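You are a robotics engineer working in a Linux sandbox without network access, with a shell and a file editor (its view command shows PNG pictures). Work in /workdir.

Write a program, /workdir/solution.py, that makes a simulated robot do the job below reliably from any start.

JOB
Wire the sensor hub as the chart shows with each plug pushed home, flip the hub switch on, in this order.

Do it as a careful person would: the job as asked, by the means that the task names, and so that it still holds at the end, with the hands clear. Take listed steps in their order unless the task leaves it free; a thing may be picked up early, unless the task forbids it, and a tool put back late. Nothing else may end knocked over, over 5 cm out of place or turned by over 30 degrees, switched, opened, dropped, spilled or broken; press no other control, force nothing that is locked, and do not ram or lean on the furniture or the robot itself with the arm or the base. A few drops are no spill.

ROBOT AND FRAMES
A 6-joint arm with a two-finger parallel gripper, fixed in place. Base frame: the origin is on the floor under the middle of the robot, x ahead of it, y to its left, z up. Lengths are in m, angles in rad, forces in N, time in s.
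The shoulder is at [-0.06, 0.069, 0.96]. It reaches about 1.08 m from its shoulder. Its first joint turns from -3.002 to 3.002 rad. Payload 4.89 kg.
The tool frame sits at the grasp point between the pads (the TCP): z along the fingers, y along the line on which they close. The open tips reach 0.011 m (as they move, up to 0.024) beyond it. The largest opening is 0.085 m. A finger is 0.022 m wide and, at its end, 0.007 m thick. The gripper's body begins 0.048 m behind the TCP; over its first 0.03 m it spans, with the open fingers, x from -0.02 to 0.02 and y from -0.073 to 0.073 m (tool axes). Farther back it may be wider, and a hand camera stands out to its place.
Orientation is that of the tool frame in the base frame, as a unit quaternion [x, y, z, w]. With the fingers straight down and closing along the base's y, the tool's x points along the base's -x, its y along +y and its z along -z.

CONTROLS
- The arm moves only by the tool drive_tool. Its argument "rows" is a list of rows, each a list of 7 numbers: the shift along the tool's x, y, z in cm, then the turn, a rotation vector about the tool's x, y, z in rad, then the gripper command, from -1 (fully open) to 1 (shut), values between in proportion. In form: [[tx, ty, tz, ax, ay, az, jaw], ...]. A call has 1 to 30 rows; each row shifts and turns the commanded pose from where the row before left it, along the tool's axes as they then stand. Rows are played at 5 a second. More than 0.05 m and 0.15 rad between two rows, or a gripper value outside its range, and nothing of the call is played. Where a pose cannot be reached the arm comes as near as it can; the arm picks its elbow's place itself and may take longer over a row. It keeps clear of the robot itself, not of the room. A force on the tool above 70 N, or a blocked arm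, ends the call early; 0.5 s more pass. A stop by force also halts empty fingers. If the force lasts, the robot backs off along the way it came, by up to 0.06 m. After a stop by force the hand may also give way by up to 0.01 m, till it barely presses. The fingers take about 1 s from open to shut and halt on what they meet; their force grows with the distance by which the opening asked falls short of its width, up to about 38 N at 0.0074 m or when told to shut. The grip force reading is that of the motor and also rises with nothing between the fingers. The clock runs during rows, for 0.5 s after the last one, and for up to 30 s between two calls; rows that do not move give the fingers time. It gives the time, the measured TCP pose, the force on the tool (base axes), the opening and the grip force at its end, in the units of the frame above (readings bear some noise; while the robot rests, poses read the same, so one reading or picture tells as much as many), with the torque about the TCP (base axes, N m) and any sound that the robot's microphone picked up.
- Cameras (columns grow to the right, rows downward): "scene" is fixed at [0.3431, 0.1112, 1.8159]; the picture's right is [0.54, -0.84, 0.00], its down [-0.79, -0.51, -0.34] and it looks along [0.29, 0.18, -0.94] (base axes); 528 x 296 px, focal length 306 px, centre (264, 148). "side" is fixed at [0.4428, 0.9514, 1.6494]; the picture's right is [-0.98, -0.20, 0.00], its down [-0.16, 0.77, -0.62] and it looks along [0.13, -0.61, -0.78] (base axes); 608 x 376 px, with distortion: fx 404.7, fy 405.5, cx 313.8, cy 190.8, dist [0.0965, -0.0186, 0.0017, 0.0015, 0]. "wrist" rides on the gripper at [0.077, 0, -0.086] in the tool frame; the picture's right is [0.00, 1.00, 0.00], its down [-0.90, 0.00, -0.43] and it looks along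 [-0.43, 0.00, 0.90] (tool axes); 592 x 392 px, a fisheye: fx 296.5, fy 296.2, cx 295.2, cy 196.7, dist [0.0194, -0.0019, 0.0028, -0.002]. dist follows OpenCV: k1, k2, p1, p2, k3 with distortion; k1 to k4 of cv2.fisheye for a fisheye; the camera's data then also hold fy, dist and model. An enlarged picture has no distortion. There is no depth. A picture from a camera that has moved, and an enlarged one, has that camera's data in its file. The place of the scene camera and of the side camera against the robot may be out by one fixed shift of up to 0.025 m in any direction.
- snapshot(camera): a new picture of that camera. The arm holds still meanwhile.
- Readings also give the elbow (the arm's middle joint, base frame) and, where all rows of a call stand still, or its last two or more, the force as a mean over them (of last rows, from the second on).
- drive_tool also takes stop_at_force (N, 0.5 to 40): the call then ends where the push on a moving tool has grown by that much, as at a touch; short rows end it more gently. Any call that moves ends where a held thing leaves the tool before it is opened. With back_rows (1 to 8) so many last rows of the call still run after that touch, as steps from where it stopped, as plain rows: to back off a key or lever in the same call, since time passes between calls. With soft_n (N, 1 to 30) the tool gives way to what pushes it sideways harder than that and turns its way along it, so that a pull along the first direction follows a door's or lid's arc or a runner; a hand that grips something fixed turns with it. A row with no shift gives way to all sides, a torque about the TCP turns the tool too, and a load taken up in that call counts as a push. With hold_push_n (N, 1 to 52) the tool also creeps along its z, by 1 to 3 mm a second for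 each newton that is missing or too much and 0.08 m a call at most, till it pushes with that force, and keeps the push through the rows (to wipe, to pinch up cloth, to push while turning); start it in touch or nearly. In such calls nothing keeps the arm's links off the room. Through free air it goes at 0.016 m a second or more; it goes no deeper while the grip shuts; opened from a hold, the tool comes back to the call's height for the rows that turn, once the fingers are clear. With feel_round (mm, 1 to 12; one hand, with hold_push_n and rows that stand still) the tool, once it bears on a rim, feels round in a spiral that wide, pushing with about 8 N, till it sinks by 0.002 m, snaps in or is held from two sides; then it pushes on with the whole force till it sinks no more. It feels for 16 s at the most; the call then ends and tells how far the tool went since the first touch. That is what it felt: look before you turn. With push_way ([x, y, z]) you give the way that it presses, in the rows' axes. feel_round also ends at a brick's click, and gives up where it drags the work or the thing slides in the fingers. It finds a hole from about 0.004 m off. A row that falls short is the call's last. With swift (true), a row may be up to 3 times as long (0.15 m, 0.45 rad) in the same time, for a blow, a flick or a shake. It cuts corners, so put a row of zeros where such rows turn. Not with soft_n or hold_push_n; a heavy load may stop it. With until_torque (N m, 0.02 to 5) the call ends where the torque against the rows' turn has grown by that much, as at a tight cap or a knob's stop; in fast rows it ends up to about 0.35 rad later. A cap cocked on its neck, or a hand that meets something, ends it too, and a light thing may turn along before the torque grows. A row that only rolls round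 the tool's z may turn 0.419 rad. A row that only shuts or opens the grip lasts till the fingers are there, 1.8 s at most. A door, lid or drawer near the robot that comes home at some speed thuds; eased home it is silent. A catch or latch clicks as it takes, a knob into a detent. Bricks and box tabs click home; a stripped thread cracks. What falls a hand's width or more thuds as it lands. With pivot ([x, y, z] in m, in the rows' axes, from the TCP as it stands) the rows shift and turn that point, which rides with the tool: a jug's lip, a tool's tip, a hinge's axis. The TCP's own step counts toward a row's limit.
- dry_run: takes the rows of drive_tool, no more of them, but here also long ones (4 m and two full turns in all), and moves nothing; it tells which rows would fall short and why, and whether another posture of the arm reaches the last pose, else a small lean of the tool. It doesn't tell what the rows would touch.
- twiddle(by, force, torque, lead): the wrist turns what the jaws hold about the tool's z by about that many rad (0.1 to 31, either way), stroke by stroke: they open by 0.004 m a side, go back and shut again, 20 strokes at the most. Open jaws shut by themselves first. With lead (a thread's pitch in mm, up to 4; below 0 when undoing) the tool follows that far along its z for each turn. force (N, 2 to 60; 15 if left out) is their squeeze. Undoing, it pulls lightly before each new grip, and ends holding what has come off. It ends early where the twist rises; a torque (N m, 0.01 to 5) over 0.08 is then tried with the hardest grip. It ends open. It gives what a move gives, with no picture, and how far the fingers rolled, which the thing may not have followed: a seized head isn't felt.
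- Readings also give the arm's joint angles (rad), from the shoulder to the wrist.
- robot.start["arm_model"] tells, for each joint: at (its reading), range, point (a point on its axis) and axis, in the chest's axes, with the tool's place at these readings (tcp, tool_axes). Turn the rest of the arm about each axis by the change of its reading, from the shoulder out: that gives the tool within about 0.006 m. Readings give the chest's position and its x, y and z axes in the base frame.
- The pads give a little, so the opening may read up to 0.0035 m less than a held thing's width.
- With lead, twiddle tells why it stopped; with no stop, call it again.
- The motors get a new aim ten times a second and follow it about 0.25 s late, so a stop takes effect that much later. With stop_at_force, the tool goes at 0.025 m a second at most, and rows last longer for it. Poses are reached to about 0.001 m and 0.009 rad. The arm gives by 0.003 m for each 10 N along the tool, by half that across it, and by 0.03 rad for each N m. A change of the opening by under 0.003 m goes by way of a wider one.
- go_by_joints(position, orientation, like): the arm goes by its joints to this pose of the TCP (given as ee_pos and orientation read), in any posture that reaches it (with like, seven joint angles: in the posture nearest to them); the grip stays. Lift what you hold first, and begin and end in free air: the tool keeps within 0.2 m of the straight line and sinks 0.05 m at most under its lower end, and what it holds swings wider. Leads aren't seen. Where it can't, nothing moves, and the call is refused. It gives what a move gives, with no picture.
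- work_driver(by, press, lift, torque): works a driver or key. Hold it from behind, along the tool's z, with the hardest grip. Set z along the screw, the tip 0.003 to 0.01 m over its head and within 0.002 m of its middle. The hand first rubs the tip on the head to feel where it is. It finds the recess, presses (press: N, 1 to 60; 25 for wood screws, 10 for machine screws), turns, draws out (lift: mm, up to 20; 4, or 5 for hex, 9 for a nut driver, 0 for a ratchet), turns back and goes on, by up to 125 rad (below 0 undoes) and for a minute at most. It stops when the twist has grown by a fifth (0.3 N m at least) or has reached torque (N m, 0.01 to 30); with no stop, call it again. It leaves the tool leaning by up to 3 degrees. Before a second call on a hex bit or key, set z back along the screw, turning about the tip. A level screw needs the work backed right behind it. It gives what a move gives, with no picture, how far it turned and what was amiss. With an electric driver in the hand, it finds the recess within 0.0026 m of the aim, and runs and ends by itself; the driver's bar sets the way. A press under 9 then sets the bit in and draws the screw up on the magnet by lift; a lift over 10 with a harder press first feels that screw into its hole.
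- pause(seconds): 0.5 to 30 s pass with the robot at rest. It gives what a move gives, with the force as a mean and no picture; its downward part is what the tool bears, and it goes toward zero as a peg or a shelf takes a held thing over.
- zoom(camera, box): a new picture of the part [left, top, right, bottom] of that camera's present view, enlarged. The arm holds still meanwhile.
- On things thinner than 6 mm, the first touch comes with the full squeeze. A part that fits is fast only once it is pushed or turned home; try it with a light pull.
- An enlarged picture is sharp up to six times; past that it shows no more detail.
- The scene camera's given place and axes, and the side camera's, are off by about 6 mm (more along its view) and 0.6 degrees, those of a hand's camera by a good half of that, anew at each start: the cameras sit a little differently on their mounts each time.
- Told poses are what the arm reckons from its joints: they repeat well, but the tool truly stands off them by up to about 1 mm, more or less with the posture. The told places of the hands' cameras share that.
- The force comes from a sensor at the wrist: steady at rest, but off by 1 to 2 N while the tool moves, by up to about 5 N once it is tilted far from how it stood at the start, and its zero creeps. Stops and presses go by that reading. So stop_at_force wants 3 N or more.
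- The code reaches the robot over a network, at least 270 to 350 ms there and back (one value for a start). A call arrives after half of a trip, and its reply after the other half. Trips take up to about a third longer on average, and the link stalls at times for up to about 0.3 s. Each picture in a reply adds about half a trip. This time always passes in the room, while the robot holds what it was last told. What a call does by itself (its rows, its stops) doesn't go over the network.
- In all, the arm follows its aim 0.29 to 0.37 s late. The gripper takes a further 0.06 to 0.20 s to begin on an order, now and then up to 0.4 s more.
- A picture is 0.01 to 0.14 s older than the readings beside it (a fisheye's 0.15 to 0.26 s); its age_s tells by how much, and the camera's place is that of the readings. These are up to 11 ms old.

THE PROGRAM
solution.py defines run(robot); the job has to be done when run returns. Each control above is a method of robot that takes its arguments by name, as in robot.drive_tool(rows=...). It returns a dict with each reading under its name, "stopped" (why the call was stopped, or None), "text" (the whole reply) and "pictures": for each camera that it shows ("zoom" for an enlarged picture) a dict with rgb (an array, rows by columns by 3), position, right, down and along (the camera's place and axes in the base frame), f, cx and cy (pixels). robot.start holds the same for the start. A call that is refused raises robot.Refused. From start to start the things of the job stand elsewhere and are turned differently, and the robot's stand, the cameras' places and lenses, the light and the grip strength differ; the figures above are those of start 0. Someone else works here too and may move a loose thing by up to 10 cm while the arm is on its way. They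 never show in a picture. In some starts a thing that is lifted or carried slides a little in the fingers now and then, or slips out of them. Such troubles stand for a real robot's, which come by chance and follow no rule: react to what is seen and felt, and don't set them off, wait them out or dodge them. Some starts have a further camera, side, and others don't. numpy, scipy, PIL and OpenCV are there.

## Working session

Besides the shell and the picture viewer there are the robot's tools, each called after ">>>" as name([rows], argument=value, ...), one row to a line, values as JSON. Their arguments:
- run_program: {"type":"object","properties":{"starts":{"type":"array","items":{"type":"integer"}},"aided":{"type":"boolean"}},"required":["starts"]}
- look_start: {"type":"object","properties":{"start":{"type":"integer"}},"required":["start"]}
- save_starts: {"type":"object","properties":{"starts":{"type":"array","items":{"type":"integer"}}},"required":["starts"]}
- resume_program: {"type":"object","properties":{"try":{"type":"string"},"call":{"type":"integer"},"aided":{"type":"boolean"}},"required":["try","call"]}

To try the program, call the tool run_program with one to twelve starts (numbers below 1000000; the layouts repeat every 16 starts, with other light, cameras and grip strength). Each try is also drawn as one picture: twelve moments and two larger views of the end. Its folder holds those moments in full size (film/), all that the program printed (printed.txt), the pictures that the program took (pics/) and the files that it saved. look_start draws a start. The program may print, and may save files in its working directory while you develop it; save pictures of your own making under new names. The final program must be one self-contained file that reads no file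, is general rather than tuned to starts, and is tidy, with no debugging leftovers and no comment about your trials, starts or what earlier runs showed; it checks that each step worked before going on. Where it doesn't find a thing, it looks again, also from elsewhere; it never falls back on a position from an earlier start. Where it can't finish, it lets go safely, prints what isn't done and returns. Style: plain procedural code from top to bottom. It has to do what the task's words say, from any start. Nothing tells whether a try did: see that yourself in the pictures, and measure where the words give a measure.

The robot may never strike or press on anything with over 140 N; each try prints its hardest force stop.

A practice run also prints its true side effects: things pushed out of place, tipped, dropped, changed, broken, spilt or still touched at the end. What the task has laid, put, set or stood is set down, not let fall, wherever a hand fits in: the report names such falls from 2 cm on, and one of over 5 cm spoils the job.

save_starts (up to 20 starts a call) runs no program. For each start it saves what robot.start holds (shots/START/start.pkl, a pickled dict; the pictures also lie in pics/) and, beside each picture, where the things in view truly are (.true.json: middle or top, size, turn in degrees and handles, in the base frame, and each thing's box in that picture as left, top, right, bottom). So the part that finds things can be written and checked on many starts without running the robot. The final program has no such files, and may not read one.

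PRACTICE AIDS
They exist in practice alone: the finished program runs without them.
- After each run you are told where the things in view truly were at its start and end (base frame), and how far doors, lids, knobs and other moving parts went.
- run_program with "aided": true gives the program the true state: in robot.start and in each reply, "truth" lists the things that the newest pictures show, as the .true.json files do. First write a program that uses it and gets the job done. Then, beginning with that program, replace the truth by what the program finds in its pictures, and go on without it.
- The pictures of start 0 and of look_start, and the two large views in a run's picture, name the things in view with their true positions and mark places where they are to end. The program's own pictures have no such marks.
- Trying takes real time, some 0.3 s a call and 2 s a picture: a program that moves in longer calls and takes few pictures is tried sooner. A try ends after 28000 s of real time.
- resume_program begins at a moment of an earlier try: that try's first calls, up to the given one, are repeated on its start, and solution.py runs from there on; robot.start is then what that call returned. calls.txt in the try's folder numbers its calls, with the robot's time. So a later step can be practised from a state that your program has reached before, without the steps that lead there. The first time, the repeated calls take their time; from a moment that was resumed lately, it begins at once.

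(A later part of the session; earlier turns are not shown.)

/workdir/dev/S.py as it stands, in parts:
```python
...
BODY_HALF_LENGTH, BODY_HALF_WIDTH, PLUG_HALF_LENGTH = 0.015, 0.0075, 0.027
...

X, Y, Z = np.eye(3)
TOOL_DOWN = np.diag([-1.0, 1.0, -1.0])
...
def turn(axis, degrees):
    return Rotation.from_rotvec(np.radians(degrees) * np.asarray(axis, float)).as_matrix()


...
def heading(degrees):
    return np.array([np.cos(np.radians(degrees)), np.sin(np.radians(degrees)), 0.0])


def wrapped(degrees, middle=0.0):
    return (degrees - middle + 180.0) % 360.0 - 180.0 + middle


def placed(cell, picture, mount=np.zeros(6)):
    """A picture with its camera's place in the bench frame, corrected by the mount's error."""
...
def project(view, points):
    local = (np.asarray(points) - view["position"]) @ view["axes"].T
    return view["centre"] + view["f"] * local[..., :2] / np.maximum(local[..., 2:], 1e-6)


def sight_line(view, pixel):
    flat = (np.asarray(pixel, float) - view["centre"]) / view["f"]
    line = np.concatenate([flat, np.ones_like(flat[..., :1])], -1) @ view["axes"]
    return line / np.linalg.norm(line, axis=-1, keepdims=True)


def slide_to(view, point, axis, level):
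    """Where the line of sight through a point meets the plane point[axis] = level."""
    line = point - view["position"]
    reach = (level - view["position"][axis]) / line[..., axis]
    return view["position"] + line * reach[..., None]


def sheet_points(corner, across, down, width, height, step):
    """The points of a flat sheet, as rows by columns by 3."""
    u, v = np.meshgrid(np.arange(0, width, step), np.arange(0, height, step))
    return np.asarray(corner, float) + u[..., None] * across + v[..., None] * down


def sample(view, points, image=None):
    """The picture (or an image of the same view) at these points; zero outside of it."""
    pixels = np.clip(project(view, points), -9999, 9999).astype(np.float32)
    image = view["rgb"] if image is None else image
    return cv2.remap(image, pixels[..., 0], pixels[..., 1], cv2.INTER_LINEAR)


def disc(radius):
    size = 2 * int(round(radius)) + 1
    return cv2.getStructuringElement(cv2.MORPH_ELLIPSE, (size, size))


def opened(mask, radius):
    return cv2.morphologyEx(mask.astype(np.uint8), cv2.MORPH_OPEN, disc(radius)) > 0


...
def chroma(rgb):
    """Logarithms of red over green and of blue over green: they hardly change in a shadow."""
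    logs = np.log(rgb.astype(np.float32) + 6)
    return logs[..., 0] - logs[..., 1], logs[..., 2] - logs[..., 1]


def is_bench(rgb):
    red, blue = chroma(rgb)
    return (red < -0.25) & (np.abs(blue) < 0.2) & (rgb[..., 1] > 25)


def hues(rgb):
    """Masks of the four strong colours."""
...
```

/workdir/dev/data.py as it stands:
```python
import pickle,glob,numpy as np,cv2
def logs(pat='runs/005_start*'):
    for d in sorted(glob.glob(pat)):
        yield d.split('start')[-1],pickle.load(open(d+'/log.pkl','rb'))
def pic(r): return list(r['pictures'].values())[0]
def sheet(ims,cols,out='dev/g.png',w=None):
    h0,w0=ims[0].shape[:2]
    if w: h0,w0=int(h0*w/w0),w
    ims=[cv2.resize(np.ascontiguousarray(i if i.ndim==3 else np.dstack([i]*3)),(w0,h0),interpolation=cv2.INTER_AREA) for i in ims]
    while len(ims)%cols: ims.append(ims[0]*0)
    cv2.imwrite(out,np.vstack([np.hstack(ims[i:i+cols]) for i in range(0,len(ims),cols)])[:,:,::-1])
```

View /workdir/dev/g.png

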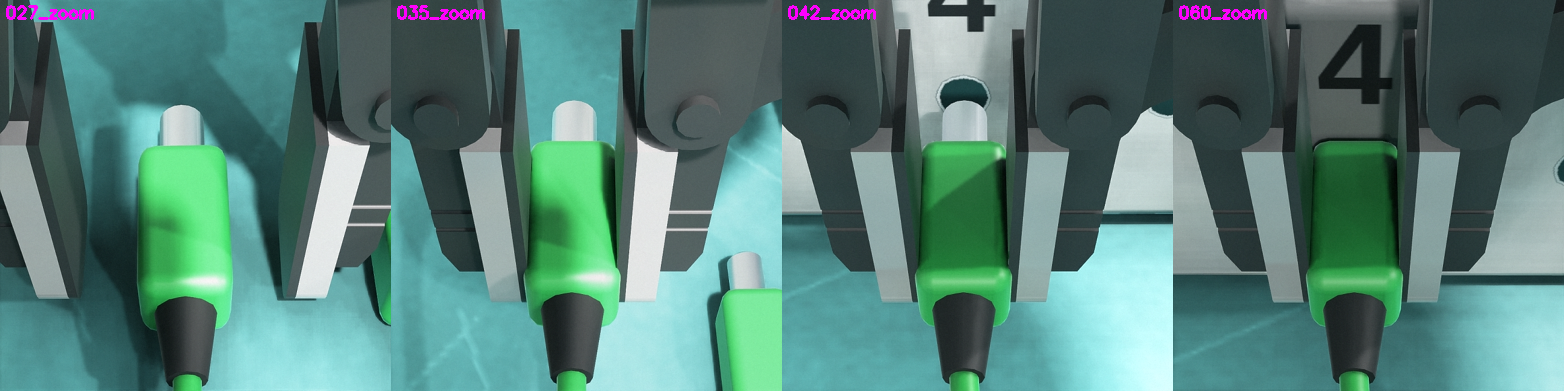

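View /workdir/dev/g2.png

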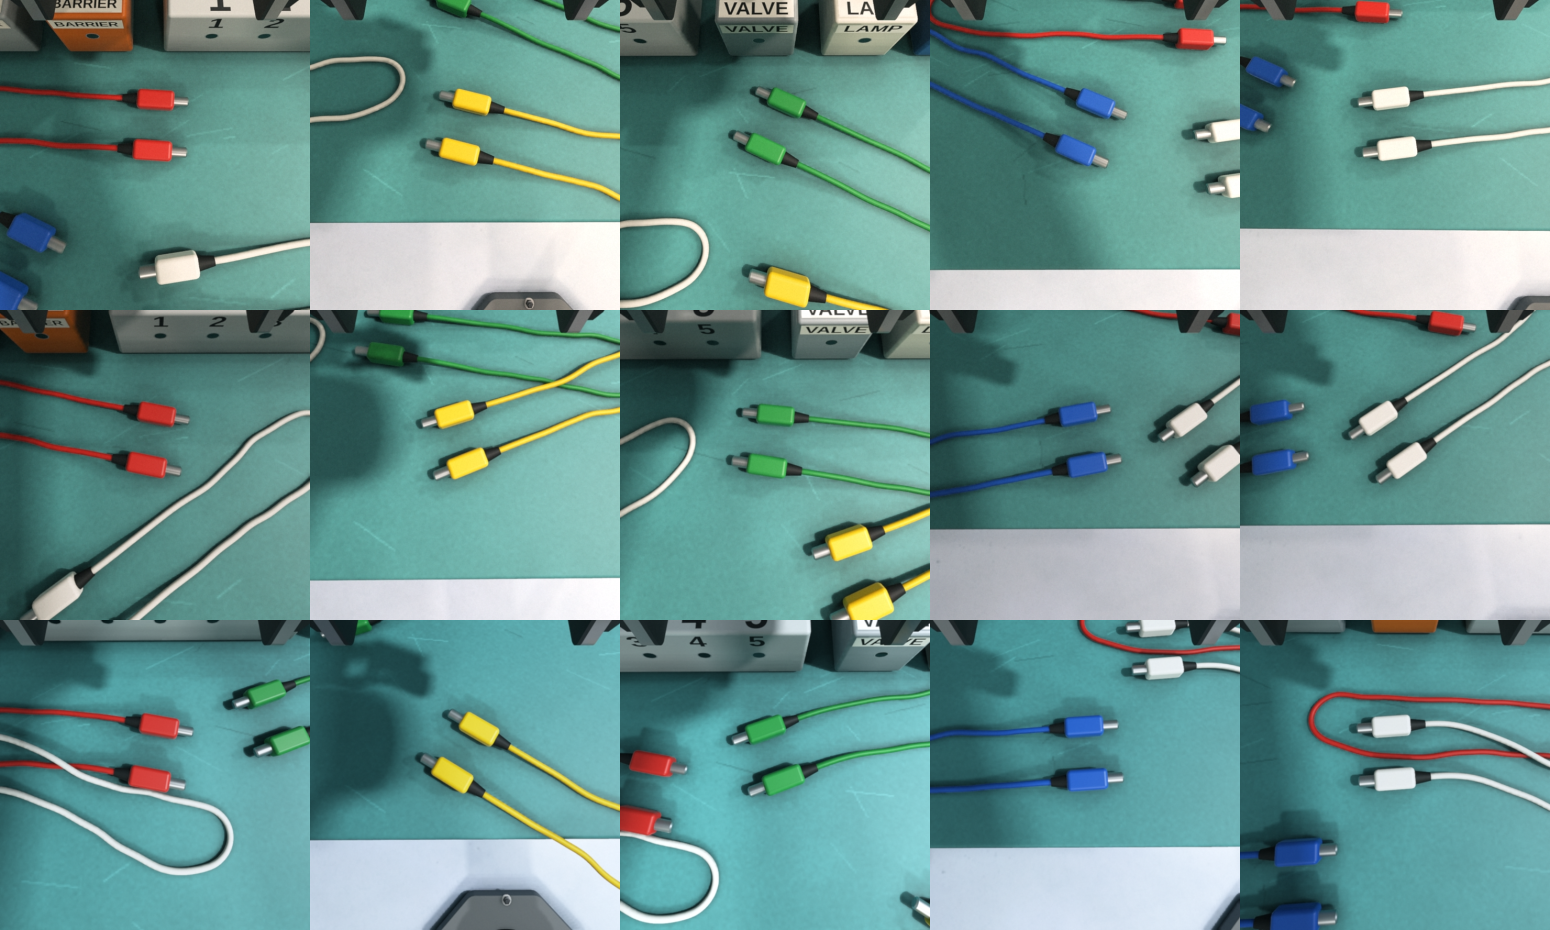

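```bash
cd /workdir; cat > dev/parts/p3.py <<'E'


# ---------------------------------------------------------------- the leads

def bench_map(view, middle, reach):
    """The bench round a point as seen from above: where each colour is, and any other thing."""
    corner = [middle[0] - reach, middle[1] - reach, BODY_HALF_WIDTH]
    points = sheet_points(corner, X, Y, 2 * reach, 2 * reach, MAP_STEP)
    rgb = sample(view, points, cv2.GaussianBlur(view["rgb"], (0, 0), 0.8))
    bench = opened(is_bench(rgb), 3)
    if not bench.any():
        return None
    outline = cv2.convexHull(np.argwhere(bench)[:, ::-1].astype(np.int32))
    top = cv2.fillConvexPoly(np.zeros(bench.shape, np.uint8), outline, 1)
    top = (cv2.erode(top, disc(2)) > 0) & (points[..., 0] < -0.002)
    red, blue = chroma(rgb)
    nearest = ndimage.distance_transform_edt(~bench, return_distances=False, return_indices=True)
    light = np.log(rgb.sum(-1) + 18.0)
    light -= cv2.GaussianBlur(light[tuple(nearest)], (0, 0), 6)
    colours = hues(rgb)
    strong = np.any(list(colours.values()), 0)
    grey = top & ~strong & (red > 0.5 * np.median(red[bench]))
    colours["white"] = grey & (light > 0.2)
    return {"points": points, "top": top, "colours": colours, "dark": ~strong & (light < -0.45),
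            "things": grey | (strong & top)}


def plug_pattern():
    """Weights for (own colour, dark, any thing) round a plug whose pin points to the right."""
    y, x = np.mgrid[-14:15, -40:41] * MAP_STEP
    body = (np.abs(x) < BODY_HALF_LENGTH) & (np.abs(y) < BODY_HALF_WIDTH)
    rim = (np.abs(x) < BODY_HALF_LENGTH + 0.006) & ~body
    axis = np.abs(y) < 0.0025
    pin, boot = (axis & (side * x > 0.018) & (side * x < 0.026) for side in (1, -1))
    tail = axis & (x < -0.030)
    parts = ([(body, 0.6), (rim, -0.5), (tail, 0.12), (boot, -0.1)], [(boot, 0.25), (pin, -0.08)],
             [(pin, 0.08)])
    return np.dstack([sum(part * weight / part.sum() for part, weight in layer) for layer in parts])


def plugs_on(chart, colour):
    """The plugs of one colour on a bench map, each with its middle, its pin's yaw and a score."""
    own = chart["colours"][colour].astype(np.float32)
    layers = cv2.GaussianBlur(np.dstack([own, chart["dark"], chart["things"]]).astype(np.float32), (0, 0), 1)
    density = cv2.GaussianBlur(own, (0, 0), 6) * (chart["points"][..., 0] < 0)
    pattern = plug_pattern().astype(np.float32)
    plugs = []
    for row, column in np.argwhere((density > 0.5) & (density == ndimage.maximum_filter(density, 15)))[:20]:
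        tries = []
        for yaw in range(0, 360, 3):
            frame = turn(Z, yaw)[:2, :2]
            warp = np.column_stack([frame, [column, row] - frame @ [50, 20]])
            patch = cv2.warpAffine(layers, warp, (101, 41), flags=cv2.INTER_LINEAR | cv2.WARP_INVERSE_MAP)
            _, score, _, spot = cv2.minMaxLoc(cv2.matchTemplate(patch, pattern, cv2.TM_CCORR))
            tries.append((score, yaw, frame @ (np.array(spot) - [10, 6])))
        score, yaw, shift = max(tries, key=lambda entry: entry[0])
        if score > PLUG_SCORE:
            middle = chart["points"][row, column] + np.append(shift * MAP_STEP, 0)
            plugs.append({"colour": colour, "middle": middle, "yaw": wrapped(yaw), "score": score})
    return distinct(plugs, 0.012)


def distinct(plugs, apart):
    """The plugs from the best score down, without repeats."""
    kept = []
    for plug in sorted(plugs, key=lambda plug: -plug["score"]):
        if all(np.linalg.norm(plug["middle"] - other["middle"]) > apart for other in kept):
            kept.append(plug)
    return kept
E
cat >> dev/parts/p0.py <<'E'
E
python3 - <<'E'
s=open('/workdir/dev/parts/p0.py').read()
s=s.replace("X, Y, Z = np.eye(3)","MAP_STEP = 0.001\nPLUG_SCORE = 0.45\n\nX, Y, Z = np.eye(3)")
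open('/workdir/dev/parts/p0.py','w').write(s)
E
cat > dev/mk.sh <<'E'
#!/bin/bash
# mk.sh [debug part] : builds dev/S.py and solution.py
cd /workdir; cat dev/parts/p[0-9].py > dev/S.py
if [ -n "$1" ]; then cat dev/S.py $(for p in "$@"; do echo dev/parts/$p.py; done) > solution.py; else cp dev/S.py solution.py; fi
E
chmod +x dev/mk.sh; dev/mk.sh dbg_collect
cat > dev/t10.py <<'E'
import sys,time; sys.path.insert(0,'dev')
from data import *
import S
np.set_printoptions(precision=1,suppress=True,linewidth=200)
def truth_plugs(t,o,A): return [(x['name'].split()[0],(np.array(x['centre'])-o)@A) for x in t if x['name'].endswith('plug')]
good=[];bad=[];miss=0;ims=[]
def test(v,mid,reach,tp,tag):
    global miss
    ch=S.bench_map(v,mid,reach)
    vis=S.sample(v,ch['points']).copy(); lab=np.zeros_like(vis)+40*ch['top'][...,None].astype(np.uint8)
    lab[ch['things']]=(120,120,120); lab[ch['dark']]=(255,0,255)
    for c,col in zip(S.COLOURS,[(255,0,0),(255,255,0),(0,255,0),(0,80,255),(255,255,255)]): lab[ch['colours'][c]]=col
    found=[p for c in S.COLOURS for p in S.plugs_on(ch,c)]
    for p in found:
        d=min([(np.linalg.norm((p['middle']-q)[:2]),k) for k,(c,q) in enumerate(tp) if c==p['colour']]+[(9,0)])
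        (good if d[0]<.012 else bad).append((p['score'],d[0]*1000,tag,p['colour'],p['middle']*1000,p['yaw']))
        a=((p['middle']-ch['points'][0,0])[:2]/S.MAP_STEP); b=a+35*S.heading(p['yaw'])[:2]
        cv2.line(vis,tuple(a.astype(int).tolist()),tuple(b.astype(int).tolist()),(255,0,255),1)
    for c,q in tp:
        px=S.project(v,q)
        if (px>50).all() and (px<540).all() and np.abs(q-mid)[:2].max()<reach-.03 and not any(p['colour']==c and np.linalg.norm((p['middle']-q)[:2])<.012 for p in found): print('miss',tag,c,q*1000)
    return [x.transpose(1,0,2)[::-1,::-1] for x in (vis,lab)]
t0=time.time()
for s,l in logs('runs/006_start*'):
    o,A,m,so,lab=l['fine']; cell={'origin':o,'axes':A}
    for i,(p,t,f) in enumerate(l['pics'][-3:]):
        v=S.placed(cell,p,m); r=test(v,[-.16,v['position'][1],0],.22,truth_plugs(t,o,A),s+'_%d'%i)
        if i==1: ims+=r
print(time.time()-t0)
for s,l in logs():
    t=l['nearzred']['truth']; sw=[x for r in l.values() if isinstance(r,dict) for x in r.get('truth',[]) if x['name']=='hub switch'][0]
    c=sw.get('centre') or sw.get('top'); o=np.array([c[0]-.05,c[1],.74]); cell={'origin':o,'axes':np.eye(3)}
    for c in S.COLOURS:
        v=S.placed(cell,pic(l['nearz'+c])); mid=S.slide_to(v,v['position']+S.sight_line(v,[296,296]),2,0)
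        test(v,mid,.11,truth_plugs(l['nearz'+c]['truth'],o,np.eye(3)),s+c)
g=np.array([x[:2] for x in good]); print(len(g),np.percentile(g[:,0]*100,[0,2,10,50,100]),np.percentile(g[:,1],[50,90,100]))
for x in sorted(good,key=lambda x:x[0])[:8]: print('low',x)
for x in bad: print('bad',x)
sheet(ims,4,w=390)
E
python3 dev/t10.py | sed 's/np.float64//g' | cut -c1-150
```

```text
miss 31_1 white [-192.1  132.     8.5]
miss 31_1 white [-152.1  137.     8.5]
miss 34_0 white [-123.6  238.6    7.2]
miss 34_0 white [-84.6 241.6   7.2]
miss 36_0 red [-22.4 172.8   6.6]
miss 36_0 white [-218.4  168.6    6.6]
miss 36_1 red [-22.4 172.8   6.6]
miss 36_1 white [-218.4  168.6    6.6]
miss 36_1 white [-179.4  161.6    6.6]
33.65004563331604
272 [45.1 49.8 59.6 78.3 92.1] [ 2.6  4.7 11.9]
low (0.4513590335845947, (5.375266825498127), '22white', 'blue', array([-171.4,  278.8,    7.5]), -63.0)
low (0.4518749415874481, (10.530517404749169), '26green', 'red', array([-45.5, 112.5,   7.5]), 6.0)
low (0.4586295783519745, (10.561938314900521), '23green', 'red', array([-54.4, 105.5,   7.5]), 6.0)
low (0.4610480070114136, (2.552235248968742), '36_1', 'blue', array([-171.6,  243. ,    7.5]), -87.0)
low (0.4664757251739502, (6.17070479540993), '23green', 'white', array([-145. ,  111.2,    7.5]), 60.0)
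low (0.4936802387237549, (9.339938657709048), '23red', 'green', array([-115.4,    8.3,    7.5]), -87.0)
low (0.5049273371696472, (2.8266109740900376), '19white', 'red', array([-69.7, 205.2,   7.5]), -54.0)
low (0.518035888671875, (2.035816013943657), '30_1', 'yellow', array([-166.3, -177.8,    7.5]), 60.0)
bad (0.518310546875, (172.2820542198869), '28_1', 'white', array([-11.3, 216.1,   7.5]), -132.0)
bad (0.5097229480743408, (392.67647130699214), '28_1', 'white', array([ -10.7, -155.2,    7.5]), 129.0)
bad (0.5218892693519592, (678.4768253156448), '28_2', 'white', array([ -11.3, -460.7,    7.5]), 132.0)
bad (0.521181046962738, (330.9354534572802), '28_2', 'white', array([-14. , -86.9,   7.5]), -141.0)
bad (0.4624089002609253, (142.6835800513429), '29_0', 'white', array([-10.3, 148.8,   7.5]), 129.0)
bad (0.5104044079780579, (342.68597967720206), '29_1', 'white', array([ -14.7, -139.4,    7.5]), -60.0)
bad (0.5454096794128418, (631.4139916606322), '29_2', 'white', array([ -16.3, -441.7,    7.5]), -57.0)
bad (0.4744132161140442, (308.83213568622665), '29_2', 'white', array([ -15.3, -102.4,    7.5]), 57.0)
bad (0.46641677618026733, (309.4433689958907), '30_2', 'white', array([-10. , -95.3,   7.5]), 66.0)
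bad (0.5110281705856323, (299.9538498620768), '31_1', 'white', array([ -16.3, -130.4,    7.5]), -57.0)
bad (0.5362309217453003, (584.153535329686), '31_2', 'white', array([ -16.3, -431.1,    7.5]), -57.0)
bad (0.5074716210365295, (236.6342653367393), '34_0', 'white', array([-326. ,  116.1,    7.5]), -180.0)
bad (0.5033481121063232, (202.8716741266163), '34_0', 'white', array([-284.7,  115.3,    7.5]), -3.0)
bad (0.45695772767066956, (260.1084396037591), '34_0', 'white', array([-353. ,  116.1,    7.5]), -180.0)
bad (0.6436378955841064, (328.9385470877734), '34_1', 'white', array([-332.3,  -15.6,    7.5]), 177.0)
bad (0.5101841688156128, (391.73606081051446), '34_1', 'white', array([ -11. , -143.1,    7.5]), 132.0)
bad (0.5801880359649658, (500.58180381503234), '34_2', 'white', array([-328.9, -217.9,    7.5]), 165.0)
bad (0.509774923324585, (532.6297911492607), '34_2', 'white', array([-283.8, -269.4,    7.5]), -18.0)
bad (0.49762672185897827, (687.9659243134715), '34_2', 'white', array([ -10.4, -442.3,    7.5]), 129.0)
bad (0.4896663427352905, (589.9013251748837), '34_2', 'white', array([-303.9, -323.1,    7.5]), -54.0)
bad (0.4988868832588196, (337.04663103673226), '36_1', 'white', array([ -16.7, -133.5,    7.5]), -54.0)
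bad (0.5507930517196655, (615.6164561699201), '36_2', 'white', array([ -15.9, -431.9,    7.5]), -60.0)
bad (0.5597431063652039, (13.92596049386966), '27red', 'white', array([-179.2,  110.9,    7.5]), -63.0)
```

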